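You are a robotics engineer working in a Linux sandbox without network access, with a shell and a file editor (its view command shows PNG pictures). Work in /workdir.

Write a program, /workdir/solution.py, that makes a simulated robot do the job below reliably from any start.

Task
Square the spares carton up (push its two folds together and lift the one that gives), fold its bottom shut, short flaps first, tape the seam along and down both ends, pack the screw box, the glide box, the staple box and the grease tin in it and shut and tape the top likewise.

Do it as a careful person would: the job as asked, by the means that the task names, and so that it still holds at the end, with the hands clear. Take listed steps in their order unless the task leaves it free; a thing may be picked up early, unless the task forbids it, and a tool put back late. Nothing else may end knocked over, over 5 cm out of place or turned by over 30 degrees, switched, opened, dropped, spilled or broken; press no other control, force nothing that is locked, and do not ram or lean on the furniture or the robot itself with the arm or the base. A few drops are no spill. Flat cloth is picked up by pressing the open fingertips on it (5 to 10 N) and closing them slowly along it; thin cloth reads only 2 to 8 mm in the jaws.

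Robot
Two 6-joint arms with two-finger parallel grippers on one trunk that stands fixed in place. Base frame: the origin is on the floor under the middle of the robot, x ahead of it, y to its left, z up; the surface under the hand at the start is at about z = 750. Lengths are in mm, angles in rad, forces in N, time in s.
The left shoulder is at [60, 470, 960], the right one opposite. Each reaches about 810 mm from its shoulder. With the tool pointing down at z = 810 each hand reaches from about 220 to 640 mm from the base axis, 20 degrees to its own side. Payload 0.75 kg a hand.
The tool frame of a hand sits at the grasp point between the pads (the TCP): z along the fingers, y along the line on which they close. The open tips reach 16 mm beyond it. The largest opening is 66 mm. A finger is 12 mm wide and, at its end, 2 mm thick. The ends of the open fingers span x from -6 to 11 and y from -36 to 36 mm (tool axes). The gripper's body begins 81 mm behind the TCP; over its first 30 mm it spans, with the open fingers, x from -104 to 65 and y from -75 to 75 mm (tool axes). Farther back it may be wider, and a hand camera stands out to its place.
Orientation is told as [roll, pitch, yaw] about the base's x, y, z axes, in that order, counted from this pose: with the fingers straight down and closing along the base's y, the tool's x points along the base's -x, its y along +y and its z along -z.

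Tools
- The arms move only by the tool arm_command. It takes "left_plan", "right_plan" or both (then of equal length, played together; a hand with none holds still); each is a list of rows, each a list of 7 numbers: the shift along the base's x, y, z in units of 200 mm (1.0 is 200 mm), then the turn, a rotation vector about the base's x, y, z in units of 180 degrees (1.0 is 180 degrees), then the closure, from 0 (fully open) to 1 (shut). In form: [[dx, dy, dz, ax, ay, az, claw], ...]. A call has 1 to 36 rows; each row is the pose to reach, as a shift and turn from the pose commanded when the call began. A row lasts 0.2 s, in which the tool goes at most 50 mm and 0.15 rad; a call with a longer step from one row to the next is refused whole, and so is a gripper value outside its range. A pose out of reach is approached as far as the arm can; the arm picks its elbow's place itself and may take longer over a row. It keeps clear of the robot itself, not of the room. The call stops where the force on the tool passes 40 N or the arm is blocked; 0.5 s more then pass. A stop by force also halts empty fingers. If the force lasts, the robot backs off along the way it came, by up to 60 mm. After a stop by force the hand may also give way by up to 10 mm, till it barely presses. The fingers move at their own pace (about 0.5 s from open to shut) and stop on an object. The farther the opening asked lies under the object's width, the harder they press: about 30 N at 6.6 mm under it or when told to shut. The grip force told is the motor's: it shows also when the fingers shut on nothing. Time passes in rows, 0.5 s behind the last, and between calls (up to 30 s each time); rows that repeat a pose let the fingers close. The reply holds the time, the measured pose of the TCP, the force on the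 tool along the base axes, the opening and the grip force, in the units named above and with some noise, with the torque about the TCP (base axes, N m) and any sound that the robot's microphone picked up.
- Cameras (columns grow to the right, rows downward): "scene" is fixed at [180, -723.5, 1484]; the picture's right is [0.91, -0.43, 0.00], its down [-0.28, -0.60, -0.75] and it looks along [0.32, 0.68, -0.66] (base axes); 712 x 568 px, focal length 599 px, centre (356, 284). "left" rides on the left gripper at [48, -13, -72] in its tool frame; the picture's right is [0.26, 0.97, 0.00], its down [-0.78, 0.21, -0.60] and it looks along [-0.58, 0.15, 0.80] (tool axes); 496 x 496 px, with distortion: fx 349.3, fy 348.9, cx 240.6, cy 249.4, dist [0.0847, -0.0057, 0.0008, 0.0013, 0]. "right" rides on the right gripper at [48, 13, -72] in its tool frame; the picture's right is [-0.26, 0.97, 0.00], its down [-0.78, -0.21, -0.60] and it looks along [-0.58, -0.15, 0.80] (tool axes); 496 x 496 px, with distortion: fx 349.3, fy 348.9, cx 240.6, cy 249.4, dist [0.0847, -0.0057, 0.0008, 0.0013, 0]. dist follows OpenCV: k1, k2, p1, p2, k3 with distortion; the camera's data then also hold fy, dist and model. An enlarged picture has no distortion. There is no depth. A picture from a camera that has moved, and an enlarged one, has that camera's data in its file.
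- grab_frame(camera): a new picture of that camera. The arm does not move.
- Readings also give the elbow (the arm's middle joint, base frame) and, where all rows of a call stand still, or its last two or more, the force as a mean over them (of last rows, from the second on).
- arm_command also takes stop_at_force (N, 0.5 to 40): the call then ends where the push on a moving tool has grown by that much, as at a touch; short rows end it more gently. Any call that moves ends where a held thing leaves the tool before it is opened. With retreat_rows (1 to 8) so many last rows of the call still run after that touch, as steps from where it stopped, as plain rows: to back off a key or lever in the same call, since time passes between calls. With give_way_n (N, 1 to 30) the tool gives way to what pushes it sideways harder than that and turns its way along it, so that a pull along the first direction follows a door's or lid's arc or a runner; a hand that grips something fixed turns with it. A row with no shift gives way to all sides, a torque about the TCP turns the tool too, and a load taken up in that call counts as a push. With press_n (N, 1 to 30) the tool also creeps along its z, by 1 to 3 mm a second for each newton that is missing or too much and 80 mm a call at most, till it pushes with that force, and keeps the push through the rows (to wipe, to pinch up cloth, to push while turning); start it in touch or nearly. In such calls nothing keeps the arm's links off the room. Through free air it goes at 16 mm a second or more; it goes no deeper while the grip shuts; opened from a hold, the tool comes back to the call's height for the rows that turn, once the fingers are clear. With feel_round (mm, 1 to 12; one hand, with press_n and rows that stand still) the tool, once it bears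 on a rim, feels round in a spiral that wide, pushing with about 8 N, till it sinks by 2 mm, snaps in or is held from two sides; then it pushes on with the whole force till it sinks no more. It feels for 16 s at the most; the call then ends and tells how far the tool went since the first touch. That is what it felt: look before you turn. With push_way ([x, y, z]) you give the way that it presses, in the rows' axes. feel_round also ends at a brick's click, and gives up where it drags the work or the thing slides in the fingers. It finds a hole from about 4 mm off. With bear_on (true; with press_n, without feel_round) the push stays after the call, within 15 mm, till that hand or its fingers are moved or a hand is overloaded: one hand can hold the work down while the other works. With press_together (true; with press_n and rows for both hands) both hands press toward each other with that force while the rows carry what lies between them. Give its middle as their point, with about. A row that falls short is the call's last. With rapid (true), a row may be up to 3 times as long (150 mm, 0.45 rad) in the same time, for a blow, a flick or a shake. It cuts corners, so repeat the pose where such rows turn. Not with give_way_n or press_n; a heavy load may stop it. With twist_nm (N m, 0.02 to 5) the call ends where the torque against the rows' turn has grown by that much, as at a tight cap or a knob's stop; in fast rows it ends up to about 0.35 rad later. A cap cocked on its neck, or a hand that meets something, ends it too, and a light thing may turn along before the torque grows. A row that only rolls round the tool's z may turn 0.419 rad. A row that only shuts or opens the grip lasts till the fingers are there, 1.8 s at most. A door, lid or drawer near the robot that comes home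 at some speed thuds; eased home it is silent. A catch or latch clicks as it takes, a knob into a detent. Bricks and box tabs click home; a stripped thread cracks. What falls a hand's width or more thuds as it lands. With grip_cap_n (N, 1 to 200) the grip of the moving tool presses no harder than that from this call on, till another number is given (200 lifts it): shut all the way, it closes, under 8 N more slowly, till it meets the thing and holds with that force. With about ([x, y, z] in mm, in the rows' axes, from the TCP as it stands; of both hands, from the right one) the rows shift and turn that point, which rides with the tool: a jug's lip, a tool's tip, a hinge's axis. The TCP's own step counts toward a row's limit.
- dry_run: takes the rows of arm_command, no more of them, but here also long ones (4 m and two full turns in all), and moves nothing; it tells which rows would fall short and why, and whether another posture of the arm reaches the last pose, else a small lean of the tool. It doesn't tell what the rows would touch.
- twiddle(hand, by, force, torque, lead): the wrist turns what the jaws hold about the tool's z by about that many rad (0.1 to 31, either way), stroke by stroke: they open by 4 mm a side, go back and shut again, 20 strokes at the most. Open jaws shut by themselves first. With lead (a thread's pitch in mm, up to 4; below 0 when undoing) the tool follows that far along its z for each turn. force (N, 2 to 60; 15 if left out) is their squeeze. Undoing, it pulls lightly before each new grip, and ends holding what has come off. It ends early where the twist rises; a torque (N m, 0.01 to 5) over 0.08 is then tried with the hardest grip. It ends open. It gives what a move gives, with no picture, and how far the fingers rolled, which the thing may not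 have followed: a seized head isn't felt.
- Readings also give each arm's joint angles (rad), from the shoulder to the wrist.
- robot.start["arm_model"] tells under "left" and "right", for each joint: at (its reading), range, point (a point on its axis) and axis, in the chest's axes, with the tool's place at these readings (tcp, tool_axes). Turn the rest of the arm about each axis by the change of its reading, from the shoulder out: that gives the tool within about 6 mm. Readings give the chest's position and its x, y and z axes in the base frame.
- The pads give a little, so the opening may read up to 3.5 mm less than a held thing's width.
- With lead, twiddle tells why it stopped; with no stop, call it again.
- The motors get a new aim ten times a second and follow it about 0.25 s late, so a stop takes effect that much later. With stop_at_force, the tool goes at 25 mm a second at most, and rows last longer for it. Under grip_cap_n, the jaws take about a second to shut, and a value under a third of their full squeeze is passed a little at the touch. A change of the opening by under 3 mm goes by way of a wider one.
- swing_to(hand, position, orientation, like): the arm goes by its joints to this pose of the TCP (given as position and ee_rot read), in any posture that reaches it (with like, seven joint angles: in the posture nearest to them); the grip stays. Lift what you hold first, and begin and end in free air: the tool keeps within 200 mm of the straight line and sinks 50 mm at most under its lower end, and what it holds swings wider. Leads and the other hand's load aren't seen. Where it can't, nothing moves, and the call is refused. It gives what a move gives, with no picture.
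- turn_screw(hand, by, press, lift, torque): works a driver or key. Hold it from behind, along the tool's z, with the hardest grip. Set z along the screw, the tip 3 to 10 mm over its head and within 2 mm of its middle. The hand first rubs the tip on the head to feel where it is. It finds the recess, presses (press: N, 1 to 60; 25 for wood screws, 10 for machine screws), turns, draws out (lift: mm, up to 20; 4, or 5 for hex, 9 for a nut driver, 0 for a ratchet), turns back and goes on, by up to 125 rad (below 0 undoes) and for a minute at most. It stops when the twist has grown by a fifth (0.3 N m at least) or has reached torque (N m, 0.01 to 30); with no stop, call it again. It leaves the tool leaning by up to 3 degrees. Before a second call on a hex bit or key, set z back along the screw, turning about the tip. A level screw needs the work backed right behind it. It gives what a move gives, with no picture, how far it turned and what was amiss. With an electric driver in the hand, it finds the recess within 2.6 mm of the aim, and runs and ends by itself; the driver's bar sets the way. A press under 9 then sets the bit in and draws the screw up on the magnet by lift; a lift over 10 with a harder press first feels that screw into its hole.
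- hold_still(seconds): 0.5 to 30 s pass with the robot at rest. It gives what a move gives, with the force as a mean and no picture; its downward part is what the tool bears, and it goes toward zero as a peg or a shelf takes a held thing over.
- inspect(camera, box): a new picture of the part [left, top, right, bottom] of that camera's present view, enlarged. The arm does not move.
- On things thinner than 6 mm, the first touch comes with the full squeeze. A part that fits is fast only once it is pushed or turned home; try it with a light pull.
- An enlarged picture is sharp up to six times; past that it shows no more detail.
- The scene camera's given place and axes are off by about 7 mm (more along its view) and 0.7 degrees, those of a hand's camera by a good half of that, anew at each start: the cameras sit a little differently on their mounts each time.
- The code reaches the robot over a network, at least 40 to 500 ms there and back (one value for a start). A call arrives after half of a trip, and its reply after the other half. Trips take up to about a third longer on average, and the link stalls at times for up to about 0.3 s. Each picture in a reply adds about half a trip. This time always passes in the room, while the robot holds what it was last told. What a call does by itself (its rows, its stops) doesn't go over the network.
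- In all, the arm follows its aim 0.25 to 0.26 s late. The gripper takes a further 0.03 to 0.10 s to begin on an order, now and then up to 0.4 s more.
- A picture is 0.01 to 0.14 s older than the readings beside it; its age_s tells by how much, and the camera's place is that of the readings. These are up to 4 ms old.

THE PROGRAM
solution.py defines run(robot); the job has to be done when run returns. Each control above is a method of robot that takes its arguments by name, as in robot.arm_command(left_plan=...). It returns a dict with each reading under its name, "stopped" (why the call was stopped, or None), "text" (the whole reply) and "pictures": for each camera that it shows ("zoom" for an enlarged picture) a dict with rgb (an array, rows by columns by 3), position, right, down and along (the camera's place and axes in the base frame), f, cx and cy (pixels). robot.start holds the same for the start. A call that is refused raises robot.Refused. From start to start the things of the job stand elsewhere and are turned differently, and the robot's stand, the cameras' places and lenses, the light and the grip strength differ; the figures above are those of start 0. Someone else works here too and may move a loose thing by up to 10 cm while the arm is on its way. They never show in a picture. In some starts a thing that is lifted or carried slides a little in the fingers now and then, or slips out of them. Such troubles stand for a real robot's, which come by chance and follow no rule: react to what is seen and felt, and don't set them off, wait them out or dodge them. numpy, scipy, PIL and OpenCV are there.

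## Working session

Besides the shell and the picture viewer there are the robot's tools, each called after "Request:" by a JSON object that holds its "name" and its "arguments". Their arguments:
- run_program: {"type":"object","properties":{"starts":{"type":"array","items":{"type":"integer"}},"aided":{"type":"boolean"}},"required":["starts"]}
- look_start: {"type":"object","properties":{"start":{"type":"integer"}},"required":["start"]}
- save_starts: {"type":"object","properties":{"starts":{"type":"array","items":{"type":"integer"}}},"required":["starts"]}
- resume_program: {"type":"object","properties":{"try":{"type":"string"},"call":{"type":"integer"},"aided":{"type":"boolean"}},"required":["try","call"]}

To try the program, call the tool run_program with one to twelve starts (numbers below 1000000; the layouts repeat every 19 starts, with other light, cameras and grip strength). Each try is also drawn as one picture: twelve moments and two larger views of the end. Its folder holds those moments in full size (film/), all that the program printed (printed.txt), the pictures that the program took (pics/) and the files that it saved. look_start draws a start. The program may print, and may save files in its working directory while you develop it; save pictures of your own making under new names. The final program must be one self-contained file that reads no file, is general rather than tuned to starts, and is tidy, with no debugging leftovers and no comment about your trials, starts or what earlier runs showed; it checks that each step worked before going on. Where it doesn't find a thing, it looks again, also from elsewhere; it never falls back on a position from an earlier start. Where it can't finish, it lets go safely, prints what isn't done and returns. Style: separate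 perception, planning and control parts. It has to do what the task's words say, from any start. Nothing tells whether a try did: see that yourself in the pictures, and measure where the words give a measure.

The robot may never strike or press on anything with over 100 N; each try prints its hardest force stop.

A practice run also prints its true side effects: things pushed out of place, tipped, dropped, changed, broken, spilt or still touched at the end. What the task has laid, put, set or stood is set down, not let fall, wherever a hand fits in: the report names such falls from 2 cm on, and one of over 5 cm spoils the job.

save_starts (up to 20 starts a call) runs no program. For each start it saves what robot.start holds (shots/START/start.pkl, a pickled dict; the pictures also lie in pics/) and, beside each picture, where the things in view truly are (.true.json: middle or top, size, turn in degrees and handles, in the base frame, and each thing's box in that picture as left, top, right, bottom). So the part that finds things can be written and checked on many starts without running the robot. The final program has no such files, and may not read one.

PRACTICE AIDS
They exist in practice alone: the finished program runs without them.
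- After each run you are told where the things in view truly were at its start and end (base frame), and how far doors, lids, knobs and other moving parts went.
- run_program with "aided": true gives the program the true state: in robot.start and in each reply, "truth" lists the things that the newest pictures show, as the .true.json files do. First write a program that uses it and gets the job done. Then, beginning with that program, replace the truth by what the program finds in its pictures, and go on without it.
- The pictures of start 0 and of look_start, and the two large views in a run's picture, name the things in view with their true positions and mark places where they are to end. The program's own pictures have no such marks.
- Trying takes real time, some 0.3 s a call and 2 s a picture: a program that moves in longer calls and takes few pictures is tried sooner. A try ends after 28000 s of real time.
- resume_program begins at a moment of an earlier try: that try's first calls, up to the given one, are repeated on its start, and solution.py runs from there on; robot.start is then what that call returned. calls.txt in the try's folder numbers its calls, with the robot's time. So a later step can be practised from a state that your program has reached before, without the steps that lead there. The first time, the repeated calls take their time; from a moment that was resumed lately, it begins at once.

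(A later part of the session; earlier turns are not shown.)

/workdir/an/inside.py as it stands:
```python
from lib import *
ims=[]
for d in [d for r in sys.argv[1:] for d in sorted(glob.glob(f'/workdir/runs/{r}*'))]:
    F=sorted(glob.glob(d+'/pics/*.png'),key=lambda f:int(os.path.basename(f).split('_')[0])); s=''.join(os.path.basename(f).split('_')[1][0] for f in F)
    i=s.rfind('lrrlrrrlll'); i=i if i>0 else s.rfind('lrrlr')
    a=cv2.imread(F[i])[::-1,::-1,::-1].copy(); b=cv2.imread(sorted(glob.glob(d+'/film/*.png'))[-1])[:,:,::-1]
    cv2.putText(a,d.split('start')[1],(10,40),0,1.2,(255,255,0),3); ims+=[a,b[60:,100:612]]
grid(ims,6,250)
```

View /workdir/view/f127.png

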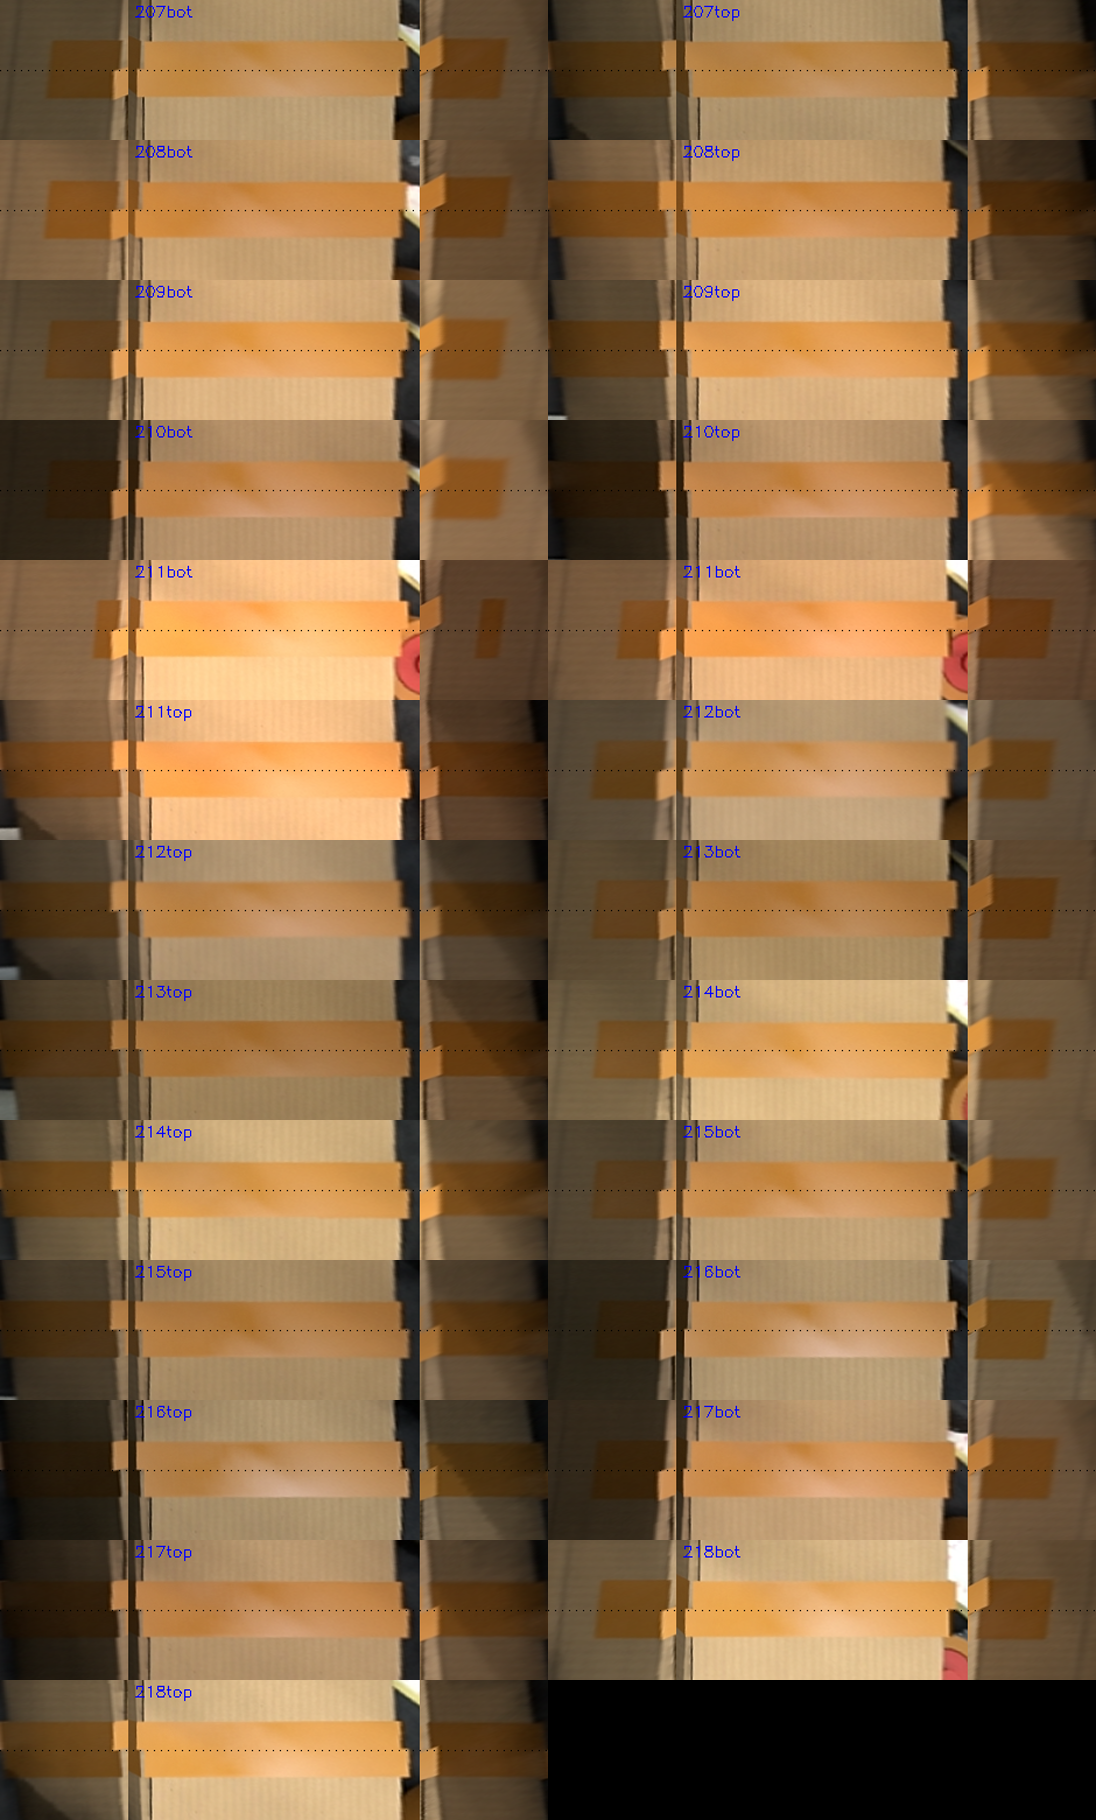

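View /workdir/view/i127.png

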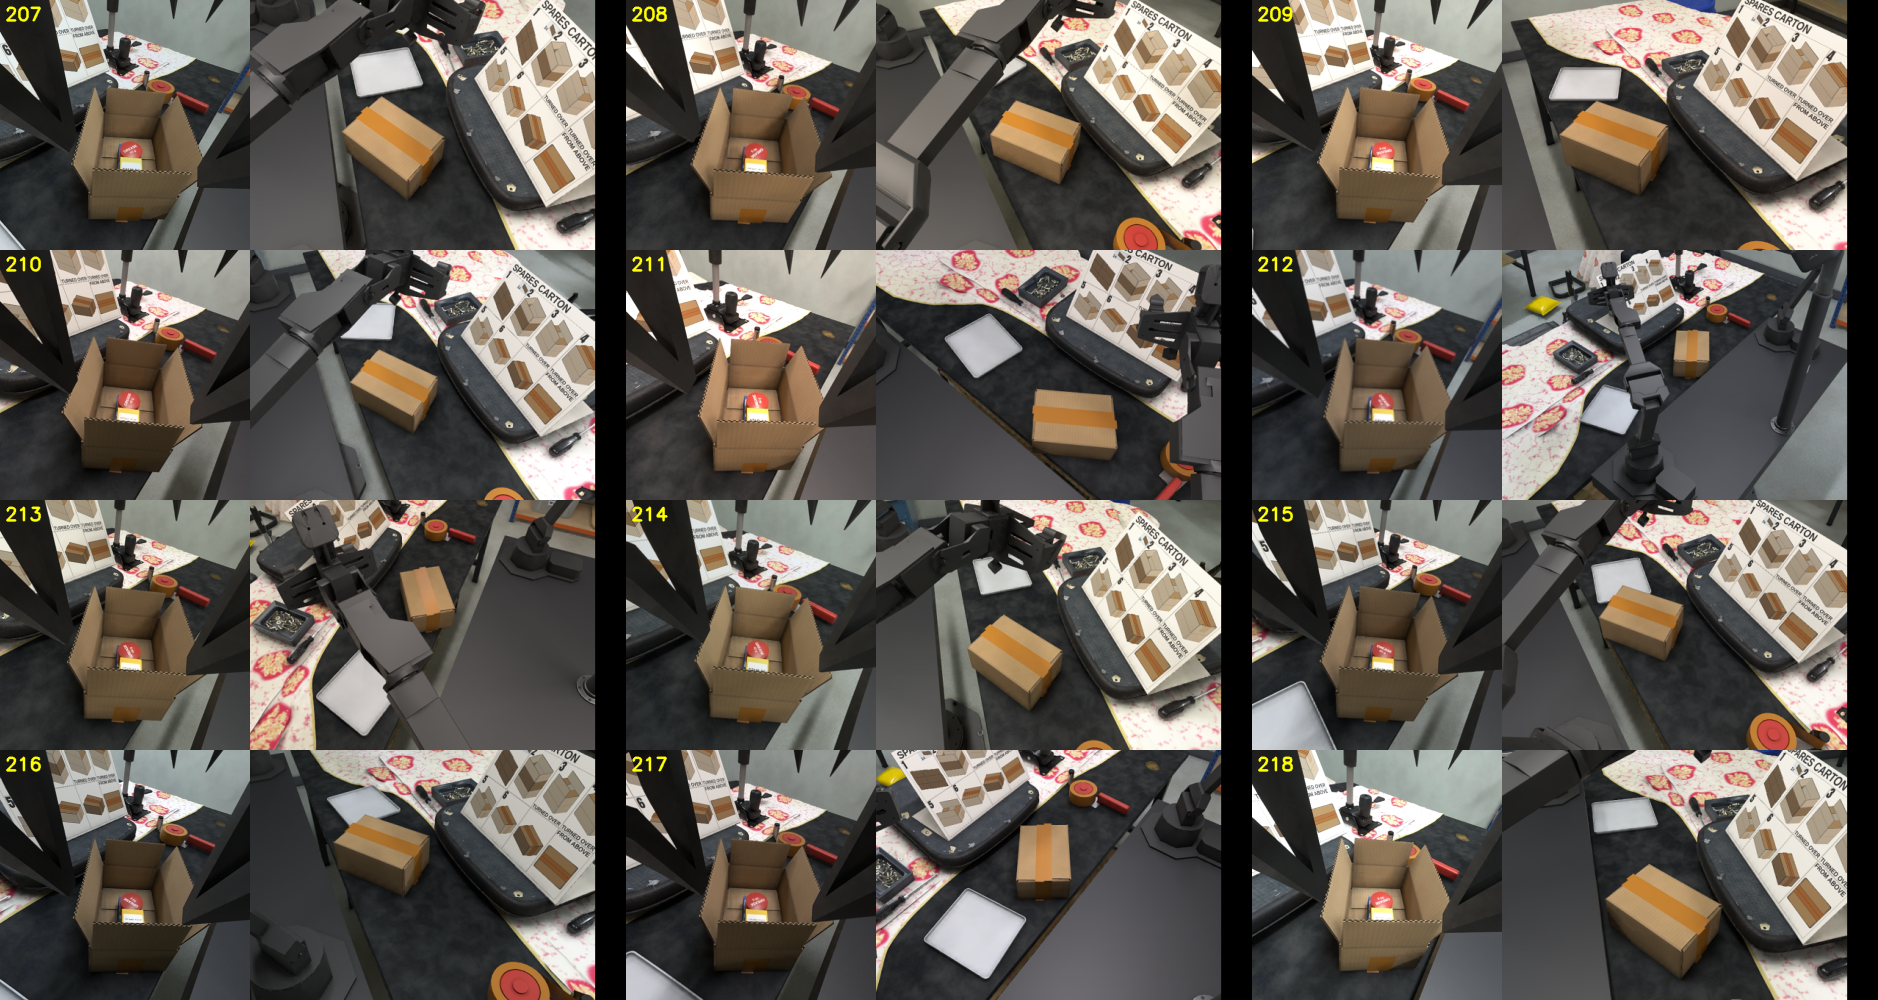

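Request:
{"name": "run_program", "arguments": {"starts": [219,220,221,222,223,224,225]}}

```text
start 219: the program ran to its end; ended at 1134 s after 575 calls; force stops 0; side effects: none; picture: runs/128_start219/film.png
truly, at the start (base frame, mm): spares carton middle [336.0, -64.0, 752.0], turned -93.0 degrees; screw box middle [300.0, 219.0, 771.0], turned 19.0 degrees; spares carton inside top [294.0, -62.0, 828.0], turned -93.0 degrees; glide box middle [353.0, 348.0, 781.0], turned 19.0 degrees; staple box middle [386.0, 251.0, 768.0], turned 19.0 degrees; grease tin middle [266.0, 318.0, 774.0], turned 19.0 degrees; spares carton left wall middle [338.0, -29.0, 758.0], turned to 2.0 degrees (shut 90.0, open 0.0); spares carton left top flap middle [420.0, -33.0, 758.0], turned to 0.0 degrees (shut 90.0, open 0.0); spares carton front top flap middle [422.0, -69.0, 752.0], turned to 0.0 degrees (shut 90.0, open 0.0); spares carton left bottom flap middle [255.0, -24.0, 758.0], turned to 0.0 degrees (shut 90.0, open 0.0); spares carton front bottom flap middle [250.0, -59.0, 752.0], turned to 0.0 degrees (shut 90.0, open 0.0); screw middle [536.0, 74.0, 821.0], turned -90.0 degrees; spares carton back wall middle [328.0, -214.0, 761.0], turned to 178.0 degrees (shut 90.0, open 0.0); spares carton back top flap middle [414.0, -218.0, 761.0], turned to 0.0 degrees (shut 90.0, open 0.0); spares carton back bottom flap middle [242.0, -209.0, 761.0], turned to 0.0 degrees (shut 90.0, open 0.0); carton leaflet middle [670.0, -160.0, 963.0], turned -90.0 degrees
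truly, at the end (base frame, mm): spares carton middle [389.0, -99.0, 800.0], turned -54.0 degrees; carton leaflet middle [670.0, -160.0, 963.0], turned -90.0 degrees; spares carton front top flap middle [358.0, -121.0, 848.0], turned to 90.3 degrees (shut 90.0, open 0.0)
truly, parts that move: spares carton left wall turns from 90 (shut) to 0 (open) degrees: 2 at the start, 2 to 135 on the way, 87.5 at the end; spares carton left top flap turns from 90 (shut) to 0 (open) degrees: 0 at the start, 0 to 92.1 on the way, 90 at the end; spares carton front top flap turns from 90 (shut) to 0 (open) degrees: 0 at the start, -41.9 to 90.3 on the way, 90.3 at the end; spares carton left bottom flap turns from 90 (shut) to 0 (open) degrees: 0 at the start, 0 to 159.8 on the way, 89.7 at the end; spares carton front bottom flap turns from 90 (shut) to 0 (open) degrees: 0 at the start, -1.6 to 90.3 on the way, 90 at the end; spares carton back wall turns from 90 (shut) to 0 (open) degrees: 178 at the start, 45 to 178 on the way, 92.5 at the end; spares carton back top flap turns from 90 (shut) to 0 (open) degrees: 0 at the start, -42.1 to 90.3 on the way, 90.1 at the end; spares carton back bottom flap turns from 90 (shut) to 0 (open) degrees: 0 at the start, -0.9 to 90.3 on the way, 90 at the end
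The carton is packed, shut and taped.

start 220: the program ran to its end; ended at 1166 s after 564 calls; force stops 0; side effects: none; picture: runs/128_start220/film.png
truly, at the start (base frame, mm): spares carton middle [370.0, -106.0, 752.0], turned -92.0 degrees; screw box middle [384.0, 136.0, 771.0], turned 96.0 degrees; spares carton inside top [328.0, -105.0, 828.0], turned -92.0 degrees; glide box middle [270.0, 216.0, 781.0], turned 96.0 degrees; staple box middle [372.0, 227.0, 768.0], turned 96.0 degrees; grease tin middle [280.0, 125.0, 774.0], turned 96.0 degrees; picking tray middle [327.0, 176.0, 757.0], turned 96.0 degrees; spares carton left bottom flap middle [289.0, -69.0, 758.0], turned to 0.0 degrees (shut 90.0, open 0.0); spares carton front bottom flap middle [284.0, -104.0, 752.0], turned to 0.0 degrees (shut 90.0, open 0.0); spares carton left wall middle [371.0, -71.0, 758.0], turned to 2.0 degrees (shut 90.0, open 0.0); spares carton back bottom flap middle [280.0, -253.0, 761.0], turned to 0.0 degrees (shut 90.0, open 0.0); spares carton back wall middle [366.0, -256.0, 761.0], turned to 178.0 degrees (shut 90.0, open 0.0); spares carton left top flap middle [454.0, -73.0, 758.0], turned to 0.0 degrees (shut 90.0, open 0.0); spares carton front top flap middle [457.0, -109.0, 752.0], turned to 0.0 degrees (shut 90.0, open 0.0); spares carton right bottom flap middle [282.0, -289.0, 754.0], turned to -0.0 degrees (shut 90.0, open 0.0); spares carton right wall middle [365.0, -291.0, 754.0], turned to 2.0 degrees (shut 90.0, open 0.0)
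truly, at the end (base frame, mm): spares carton middle [389.0, -103.0, 800.0], turned -55.0 degrees; carton leaflet middle [670.0, -260.0, 963.0], turned -90.0 degrees; spares carton right top flap middle [368.0, -211.0, 844.0], turned to 90.0 degrees (shut 90.0, open 0.0)
truly, parts that move: spares carton left bottom flap turns from 90 (shut) to 0 (open) degrees: 0 at the start, 0 to 157.5 on the way, 89.7 at the end; spares carton front bottom flap turns from 90 (shut) to 0 (open) degrees: 0 at the start, 0 to 90.3 on the way, 90 at the end; spares carton left wall turns from 90 (shut) to 0 (open) degrees: 2 at the start, 2 to 135 on the way, 87.5 at the end; spares carton back bottom flap turns from 90 (shut) to 0 (open) degrees: 0 at the start, 0 to 90.3 on the way, 90 at the end; spares carton back wall turns from 90 (shut) to 0 (open) degrees: 178 at the start, 45 to 178 on the way, 92.5 at the end; spares carton left top flap turns from 90 (shut) to 0 (open) degrees: 0 at the start, 0 to 92.1 on the way, 90 at the end; spares carton front top flap turns from 90 (shut) to 0 (open) degrees: 0 at the start, -38.3 to 90.3 on the way, 90.3 at the end; spares carton right bottom flap turns from 90 (shut) to 0 (open) degrees: -0 at the start, -0 to 158.8 on the way, 89.7 at the end
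The carton is packed, shut and taped.

start 221: the program ran to its end; ended at 1187 s after 582 calls; force stops 0; side effects: none; picture: runs/128_start221/film.png
truly, at the start (base frame, mm): spares carton middle [385.0, -47.0, 752.0], turned -100.0 degrees; screw box middle [371.0, 320.0, 772.0], turned 0.0 degrees; spares carton inside top [344.0, -39.0, 828.0], turned -100.0 degrees; glide box middle [463.0, 423.0, 783.0], turned 0.0 degrees; staple box middle [463.0, 321.0, 769.0], turned 0.0 degrees; grease tin middle [371.0, 424.0, 776.0], turned 0.0 degrees; spares carton left wall middle [391.0, -12.0, 758.0], turned to 2.0 degrees (shut 90.0, open 0.0); spares carton left bottom flap middle [310.0, 2.0, 758.0], turned to 0.0 degrees (shut 90.0, open 0.0); spares carton front bottom flap middle [300.0, -32.0, 752.0], turned to 0.0 degrees (shut 90.0, open 0.0); spares carton left top flap middle [472.0, -27.0, 758.0], turned to 0.0 degrees (shut 90.0, open 0.0); spares carton front top flap middle [470.0, -62.0, 752.0], turned to 0.0 degrees (shut 90.0, open 0.0); spares carton back wall middle [358.0, -194.0, 761.0], turned to 178.0 degrees (shut 90.0, open 0.0); spares carton back bottom flap middle [273.0, -179.0, 761.0], turned to 0.0 degrees (shut 90.0, open 0.0); picking tray middle [416.0, 371.0, 758.0], turned 0.0 degrees; spares carton back top flap middle [443.0, -210.0, 761.0], turned to 0.0 degrees (shut 90.0, open 0.0); cross-head screwdriver middle [616.0, 300.0, 764.0], turned -95.0 degrees
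truly, at the end (base frame, mm): spares carton middle [402.0, -100.0, 800.0], turned -54.0 degrees; spares carton right top flap middle [383.0, -208.0, 844.0], turned to 90.1 degrees (shut 90.0, open 0.0); spares carton front top flap middle [371.0, -123.0, 848.0], turned to 90.3 degrees (shut 90.0, open 0.0)
truly, parts that move: spares carton left wall turns from 90 (shut) to 0 (open) degrees: 2 at the start, 2 to 135 on the way, 87.5 at the end; spares carton left bottom flap turns from 90 (shut) to 0 (open) degrees: 0 at the start, 0 to 154.5 on the way, 89.7 at the end; spares carton front bottom flap turns from 90 (shut) to 0 (open) degrees: 0 at the start, 0 to 90.3 on the way, 90 at the end; spares carton left top flap turns from 90 (shut) to 0 (open) degrees: 0 at the start, 0 to 92 on the way, 90 at the end; spares carton front top flap turns from 90 (shut) to 0 (open) degrees: 0 at the start, -40.9 to 90.3 on the way, 90.3 at the end; spares carton back wall turns from 90 (shut) to 0 (open) degrees: 178 at the start, 45 to 178 on the way, 92.5 at the end; spares carton back bottom flap turns from 90 (shut) to 0 (open) degrees: 0 at the start, 0 to 90.3 on the way, 90 at the end; spares carton back top flap turns from 90 (shut) to 0 (open) degrees: 0 at the start, -42.6 to 90.3 on the way, 90.1 at the end
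The carton is packed, shut and taped.

start 222: the program ran to its end; ended at 1138 s after 575 calls; force stops 0; side effects: none; picture: runs/128_start222/film.png
truly, at the start (base frame, mm): spares carton middle [434.0, -67.0, 752.0], turned -83.0 degrees; screw box middle [504.0, 346.0, 771.0], turned 114.0 degrees; spares carton inside top [392.0, -72.0, 828.0], turned -83.0 degrees; glide box middle [372.0, 388.0, 781.0], turned 114.0 degrees; staple box middle [465.0, 429.0, 768.0], turned 114.0 degrees; grease tin middle [409.0, 304.0, 774.0], turned 114.0 degrees; spares carton left bottom flap middle [348.0, -43.0, 758.0], turned to 0.0 degrees (shut 90.0, open 0.0); spares carton front bottom flap middle [348.0, -78.0, 752.0], turned to 0.0 degrees (shut 90.0, open 0.0); spares carton left wall middle [429.0, -32.0, 758.0], turned to 2.0 degrees (shut 90.0, open 0.0); picking tray middle [438.0, 367.0, 757.0], turned 114.0 degrees; spares carton left top flap middle [511.0, -22.0, 758.0], turned to 0.0 degrees (shut 90.0, open 0.0); spares carton back bottom flap middle [367.0, -227.0, 761.0], turned to 0.0 degrees (shut 90.0, open 0.0); spares carton front top flap middle [520.0, -56.0, 752.0], turned to 0.0 degrees (shut 90.0, open 0.0); spares carton back wall middle [453.0, -216.0, 761.0], turned to 178.0 degrees (shut 90.0, open 0.0); spares carton back top flap middle [538.0, -205.0, 761.0], turned to 0.0 degrees (shut 90.0, open 0.0); screw middle [636.0, 74.0, 821.0], turned -90.0 degrees
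truly, at the end (base frame, mm): spares carton middle [446.0, -103.0, 800.0], turned -54.0 degrees; spares carton back top flap middle [357.0, -176.0, 848.0], turned to 90.1 degrees (shut 90.0, open 0.0); spares carton front top flap middle [415.0, -125.0, 848.0], turned to 90.3 degrees (shut 90.0, open 0.0)
truly, parts that move: spares carton left bottom flap turns from 90 (shut) to 0 (open) degrees: 0 at the start, 0 to 157.1 on the way, 89.7 at the end; spares carton front bottom flap turns from 90 (shut) to 0 (open) degrees: 0 at the start, 0 to 90.3 on the way, 90 at the end; spares carton left wall turns from 90 (shut) to 0 (open) degrees: 2 at the start, 2 to 135 on the way, 87.5 at the end; spares carton left top flap turns from 90 (shut) to 0 (open) degrees: 0 at the start, 0 to 92.1 on the way, 90 at the end; spares carton back bottom flap turns from 90 (shut) to 0 (open) degrees: 0 at the start, 0 to 90.3 on the way, 90 at the end; spares carton front top flap turns from 90 (shut) to 0 (open) degrees: 0 at the start, -39.9 to 90.3 on the way, 90.3 at the end; spares carton back wall turns from 90 (shut) to 0 (open) degrees: 178 at the start, 45 to 178 on the way, 92.5 at the end; spares carton back top flap turns from 90 (shut) to 0 (open) degrees: 0 at the start, -40.2 to 90.3 on the way, 90.1 at the end
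The carton is packed, shut and taped.

start 223: the program ran to its end; ended at 1224 s after 593 calls; force stops 0; side effects: none; picture: runs/128_start223/film.png
truly, at the start (base frame, mm): screw box middle [259.0, 306.0, 771.0], turned 5.0 degrees; spares carton inside top [287.0, 0.0, 828.0], turned -90.0 degrees; glide box middle [342.0, 418.0, 781.0], turned 5.0 degrees; staple box middle [350.0, 316.0, 768.0], turned 5.0 degrees; grease tin middle [250.0, 410.0, 774.0], turned 5.0 degrees; spares carton left wall middle [330.0, 35.0, 758.0], turned to 2.0 degrees (shut 90.0, open 0.0); spares carton left bottom flap middle [247.0, 35.0, 758.0], turned to 0.0 degrees (shut 90.0, open 0.0); spares carton front bottom flap middle [243.0, 0.0, 752.0], turned to 0.0 degrees (shut 90.0, open 0.0); spares carton left top flap middle [412.0, 35.0, 758.0], turned to 0.0 degrees (shut 90.0, open 0.0); spares carton front top flap middle [416.0, 0.0, 752.0], turned to 0.0 degrees (shut 90.0, open 0.0); spares carton back wall middle [329.0, -150.0, 761.0], turned to 178.0 degrees (shut 90.0, open 0.0); spares carton back bottom flap middle [243.0, -150.0, 761.0], turned to 0.0 degrees (shut 90.0, open 0.0); spares carton back top flap middle [416.0, -150.0, 761.0], turned to 0.0 degrees (shut 90.0, open 0.0); screw middle [536.0, 124.0, 821.0], turned -90.0 degrees; picking tray middle [300.0, 362.0, 757.0], turned 5.0 degrees; cross-head screwdriver middle [566.0, 300.0, 764.0], turned -95.0 degrees
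truly, at the end (base frame, mm): spares carton middle [390.0, -97.0, 800.0], turned -54.0 degrees; carton leaflet middle [670.0, -110.0, 963.0], turned -90.0 degrees
truly, parts that move: spares carton left wall turns from 90 (shut) to 0 (open) degrees: 2 at the start, 2 to 135 on the way, 87.5 at the end; spares carton left bottom flap turns from 90 (shut) to 0 (open) degrees: 0 at the start, 0 to 158.2 on the way, 89.7 at the end; spares carton front bottom flap turns from 90 (shut) to 0 (open) degrees: 0 at the start, 0 to 90.3 on the way, 90 at the end; spares carton left top flap turns from 90 (shut) to 0 (open) degrees: 0 at the start, 0 to 92.1 on the way, 90 at the end; spares carton front top flap turns from 90 (shut) to 0 (open) degrees: 0 at the start, -43.3 to 90.3 on the way, 90.3 at the end; spares carton back wall turns from 90 (shut) to 0 (open) degrees: 178 at the start, 45 to 178 on the way, 92.5 at the end; spares carton back bottom flap turns from 90 (shut) to 0 (open) degrees: 0 at the start, 0 to 90.3 on the way, 90 at the end; spares carton back top flap turns from 90 (shut) to 0 (open) degrees: 0 at the start, -41.5 to 90.3 on the way, 90.1 at the end
Trouble on try 1 to pack the staple box: stopped in row 4 (left hand): the held thing left the tool; the commanded pose is now the measured one
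The carton is packed, shut and taped.

start 224: the program ran to its end; ended at 1192 s after 597 calls; force stops 0; side effects: none; picture: runs/128_start224/film.png
truly, at the start (base frame, mm): spares carton middle [362.0, -162.0, 752.0], turned -89.0 degrees; screw box middle [354.0, 271.0, 771.0], turned -167.0 degrees; spares carton inside top [320.0, -164.0, 828.0], turned -89.0 degrees; glide box middle [288.0, 149.0, 781.0], turned -167.0 degrees; staple box middle [265.0, 248.0, 768.0], turned -167.0 degrees; grease tin middle [378.0, 170.0, 774.0], turned -167.0 degrees; picking tray middle [321.0, 210.0, 757.0], turned -167.0 degrees; screw middle [536.0, -26.0, 821.0], turned -90.0 degrees; spares carton left bottom flap middle [278.0, -129.0, 758.0], turned to 0.0 degrees (shut 90.0, open 0.0); spares carton front bottom flap middle [276.0, -165.0, 752.0], turned to 0.0 degrees (shut 90.0, open 0.0); spares carton left wall middle [361.0, -127.0, 758.0], turned to 2.0 degrees (shut 90.0, open 0.0); cross-head screwdriver middle [566.0, 150.0, 764.0], turned -95.0 degrees; spares carton left top flap middle [443.0, -125.0, 758.0], turned to 0.0 degrees (shut 90.0, open 0.0); spares carton back bottom flap middle [279.0, -315.0, 761.0], turned to 0.0 degrees (shut 90.0, open 0.0); spares carton front top flap middle [448.0, -160.0, 752.0], turned to 0.0 degrees (shut 90.0, open 0.0); spares carton back wall middle [366.0, -312.0, 761.0], turned to 178.0 degrees (shut 90.0, open 0.0)
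truly, at the end (base frame, mm): spares carton middle [384.0, -100.0, 800.0], turned -54.0 degrees; carton leaflet middle [670.0, -260.0, 963.0], turned -90.0 degrees; spares carton right top flap middle [367.0, -208.0, 844.0], turned to 90.1 degrees (shut 90.0, open 0.0)
truly, parts that move: spares carton left bottom flap turns from 90 (shut) to 0 (open) degrees: 0 at the start, 0 to 157.7 on the way, 89.7 at the end; spares carton front bottom flap turns from 90 (shut) to 0 (open) degrees: 0 at the start, 0 to 90.3 on the way, 90 at the end; spares carton left wall turns from 90 (shut) to 0 (open) degrees: 2 at the start, 2 to 135 on the way, 87.5 at the end; spares carton left top flap turns from 90 (shut) to 0 (open) degrees: 0 at the start, 0 to 92.1 on the way, 90 at the end; spares carton back bottom flap turns from 90 (shut) to 0 (open) degrees: 0 at the start, 0 to 90.3 on the way, 90 at the end; spares carton front top flap turns from 90 (shut) to 0 (open) degrees: 0 at the start, -44.8 to 90.3 on the way, 90.3 at the end; spares carton back wall turns from 90 (shut) to 0 (open) degrees: 178 at the start, 45 to 178 on the way, 92.5 at the end; spares carton back top flap turns from 90 (shut) to 0 (open) degrees: 0 at the start, -39.6 to 90.3 on the way, 90.1 at the end
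Trouble on try 1 to pack the grease tin: stopped in row 4 (left hand): the held thing left the tool; the commanded pose is now the measured one
The carton is packed, shut and taped.

start 225: the program ran to its end; ended at 1130 s after 570 calls; force stops 0; side effects: none; picture: runs/128_start225/film.png
truly, at the start (base frame, mm): spares carton middle [421.0, -57.0, 752.0], turned -90.0 degrees; screw box middle [372.0, 225.0, 771.0], turned 2.0 degrees; spares carton inside top [379.0, -57.0, 828.0], turned -90.0 degrees; glide box middle [460.0, 333.0, 781.0], turned 2.0 degrees; staple box middle [464.0, 231.0, 768.0], turned 2.0 degrees; grease tin middle [368.0, 329.0, 774.0], turned 2.0 degrees; picking tray middle [416.0, 279.0, 757.0], turned 2.0 degrees; spares carton left bottom flap middle [338.0, -22.0, 758.0], turned to 0.0 degrees (shut 90.0, open 0.0); spares carton front bottom flap middle [335.0, -57.0, 752.0], turned to 0.0 degrees (shut 90.0, open 0.0); spares carton left wall middle [421.0, -22.0, 758.0], turned to 2.0 degrees (shut 90.0, open 0.0); spares carton back bottom flap middle [335.0, -207.0, 761.0], turned to 0.0 degrees (shut 90.0, open 0.0); spares carton back wall middle [421.0, -207.0, 761.0], turned to 178.0 degrees (shut 90.0, open 0.0); spares carton left top flap middle [503.0, -22.0, 758.0], turned to 0.0 degrees (shut 90.0, open 0.0); spares carton front top flap middle [507.0, -57.0, 752.0], turned to 0.0 degrees (shut 90.0, open 0.0); spares carton right bottom flap middle [339.0, -242.0, 754.0], turned to -0.0 degrees (shut 90.0, open 0.0); spares carton right wall middle [421.0, -242.0, 754.0], turned to 2.0 degrees (shut 90.0, open 0.0)
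truly, at the end (base frame, mm): spares carton middle [439.0, -101.0, 800.0], turned -53.0 degrees; spares carton right top flap middle [422.0, -208.0, 844.0], turned to 90.1 degrees (shut 90.0, open 0.0); spares carton back top flap middle [349.0, -173.0, 848.0], turned to 90.1 degrees (shut 90.0, open 0.0); spares carton front top flap middle [408.0, -124.0, 848.0], turned to 90.3 degrees (shut 90.0, open 0.0)
truly, parts that move: spares carton left bottom flap turns from 90 (shut) to 0 (open) degrees: 0 at the start, 0 to 157.7 on the way, 89.7 at the end; spares carton front bottom flap turns from 90 (shut) to 0 (open) degrees: 0 at the start, 0 to 90.3 on the way, 90 at the end; spares carton left wall turns from 90 (shut) to 0 (open) degrees: 2 at the start, 2 to 135 on the way, 88.4 at the end; spares carton back bottom flap turns from 90 (shut) to 0 (open) degrees: 0 at the start, 0 to 90.3 on the way, 90 at the end; spares carton back wall turns from 90 (shut) to 0 (open) degrees: 178 at the start, 45 to 178 on the way, 91.6 at the end; spares carton left top flap turns from 90 (shut) to 0 (open) degrees: 0 at the start, 0 to 92.1 on the way, 90 at the end; spares carton front top flap turns from 90 (shut) to 0 (open) degrees: 0 at the start, -44.2 to 90.3 on the way, 90.3 at the end; spares carton right bottom flap turns from 90 (shut) to 0 (open) degrees: -0 at the start, -0 to 158 on the way, 89.7 at the end
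The carton is packed, shut and taped.
```

```bash
cd /workdir; ./py an/final.py 128 && cp view/a.png view/f128.png; ./py an/inside.py 128 && cp view/a.png view/i128.png; cmp <(cat old/src_127/*.py) solution.py && echo final; grep -n "open(\|pickle\|truth\|imwrite\|^import\|^from" solution.py
```

```text
128_start219 ['[1. 1. 1.]', '[1. 1. 1.]']
128_start220 ['[1. 1. 1.]', '[1. 1. 1.]']
128_start221 ['[1. 1. 1.]', '[1. 1. 1.]']
128_start222 ['[1. 1. 1.]', '[1. 1. 1.]']
128_start223 ['[1. 1. 1.]', '[1. 1. 1.]']
128_start224 ['[1. 1. 1.]', '[1. 1. 1.]']
128_start225 ['[1. 1. 1.]', '[1. 1. 1.]']
final
8:import contextlib
9:import copy
10:import functools
11:import itertools
12:import math
13:from types import SimpleNamespace
15:import cv2
16:import numpy as np
17:from scipy.spatial.transform import Rotation
```

View /workdir/view/f128.png

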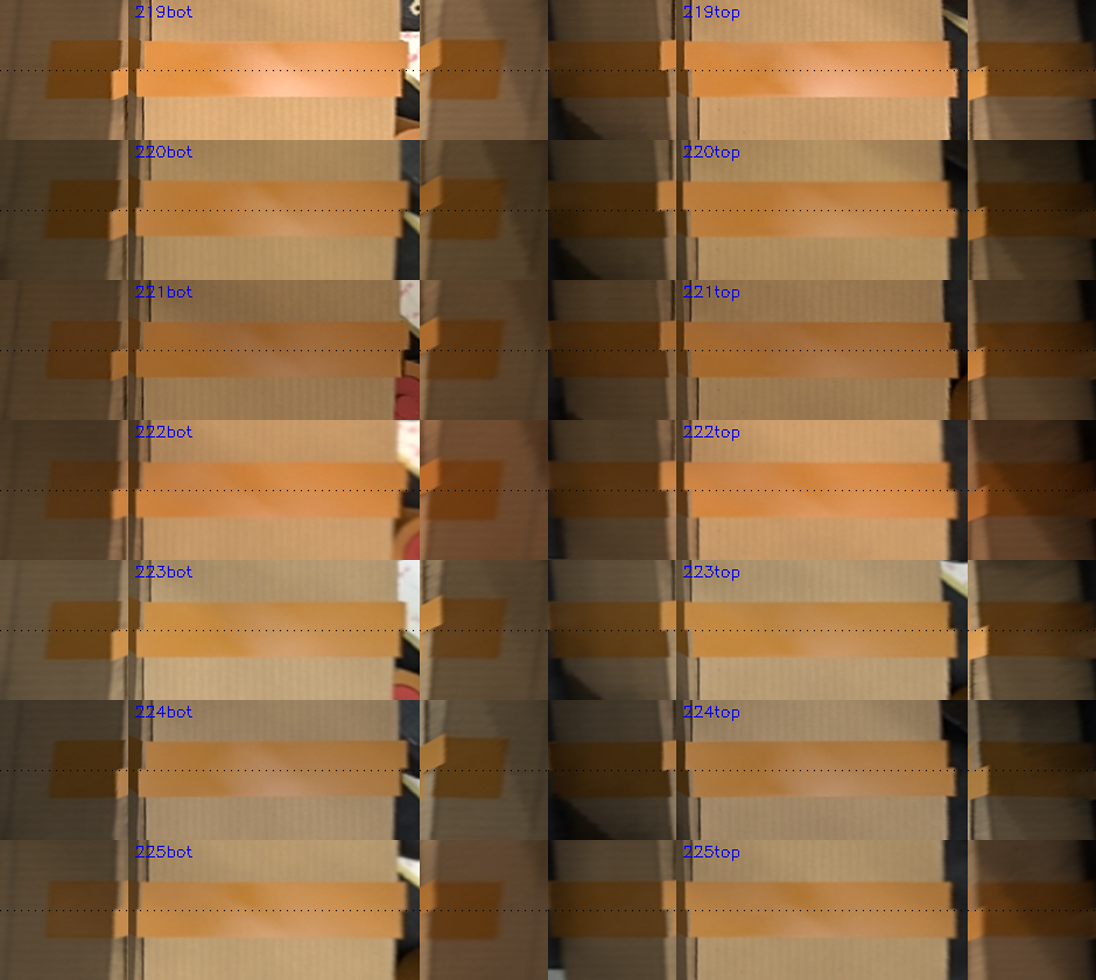

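View /workdir/view/i128.png

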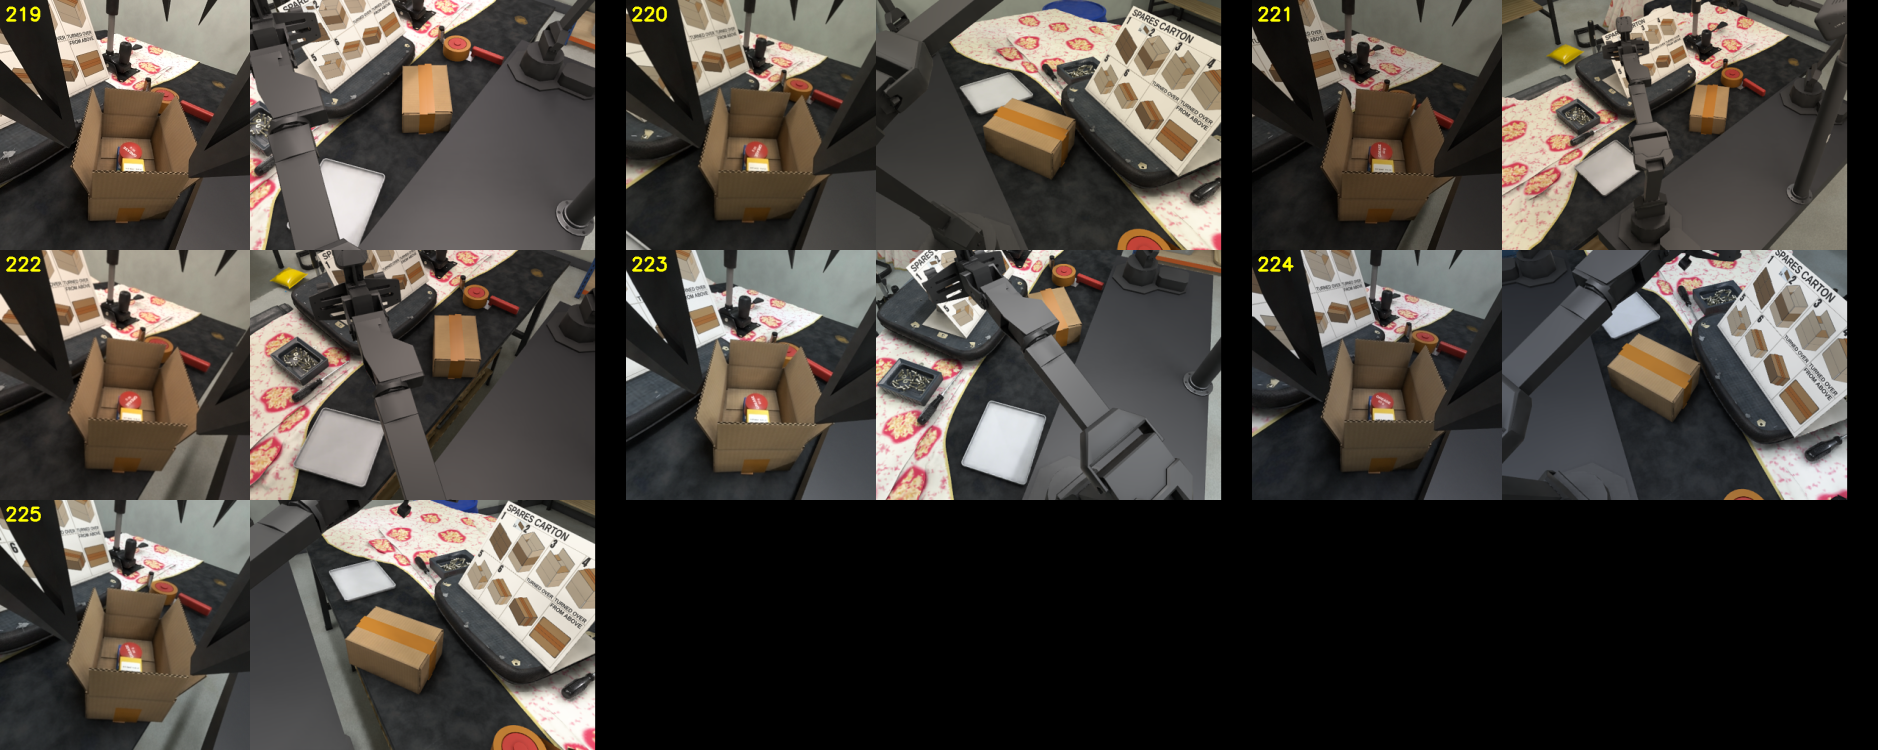

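```bash
cd /workdir && ls -l solution.py && wc -l solution.py && python3 -c "
import ast
s=open('solution.py').read()
t=ast.parse(s)
print('parses; run defined:', any(isinstance(n,ast.FunctionDef) and n.name=='run' for n in t.body))
print(sorted({(n.module if isinstance(n,ast.ImportFrom) else n.names[0].name) for n in ast.walk(t) if isinstance(n,(ast.Import,ast.ImportFrom))}))
" && grep -nE "\bopen\(|imread|imwrite|pickle|np\.load|np\.save|\"truth\"|'truth'" solution.py; diff -rq src old/src_127 -x __pycache__ && echo "src same as tested version"; ls -lt src | head -5
```

```text
-rw-r--r-- 1 agent agent 96820 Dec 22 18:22 solution.py
1903 solution.py
parses; run defined: True
['contextlib', 'copy', 'cv2', 'functools', 'itertools', 'math', 'numpy', 'scipy.spatial.transform', 'types']
src same as tested version
total 112
-rw-r--r-- 1 agent agent 14407 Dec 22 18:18 j_job.py
-rw-r--r-- 1 agent agent 18654 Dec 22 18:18 f_plan.py
-rw-r--r-- 1 agent agent 13482 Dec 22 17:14 i_moves.py
-rw-r--r-- 1 agent agent  3634 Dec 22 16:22 h_eyes.py
```

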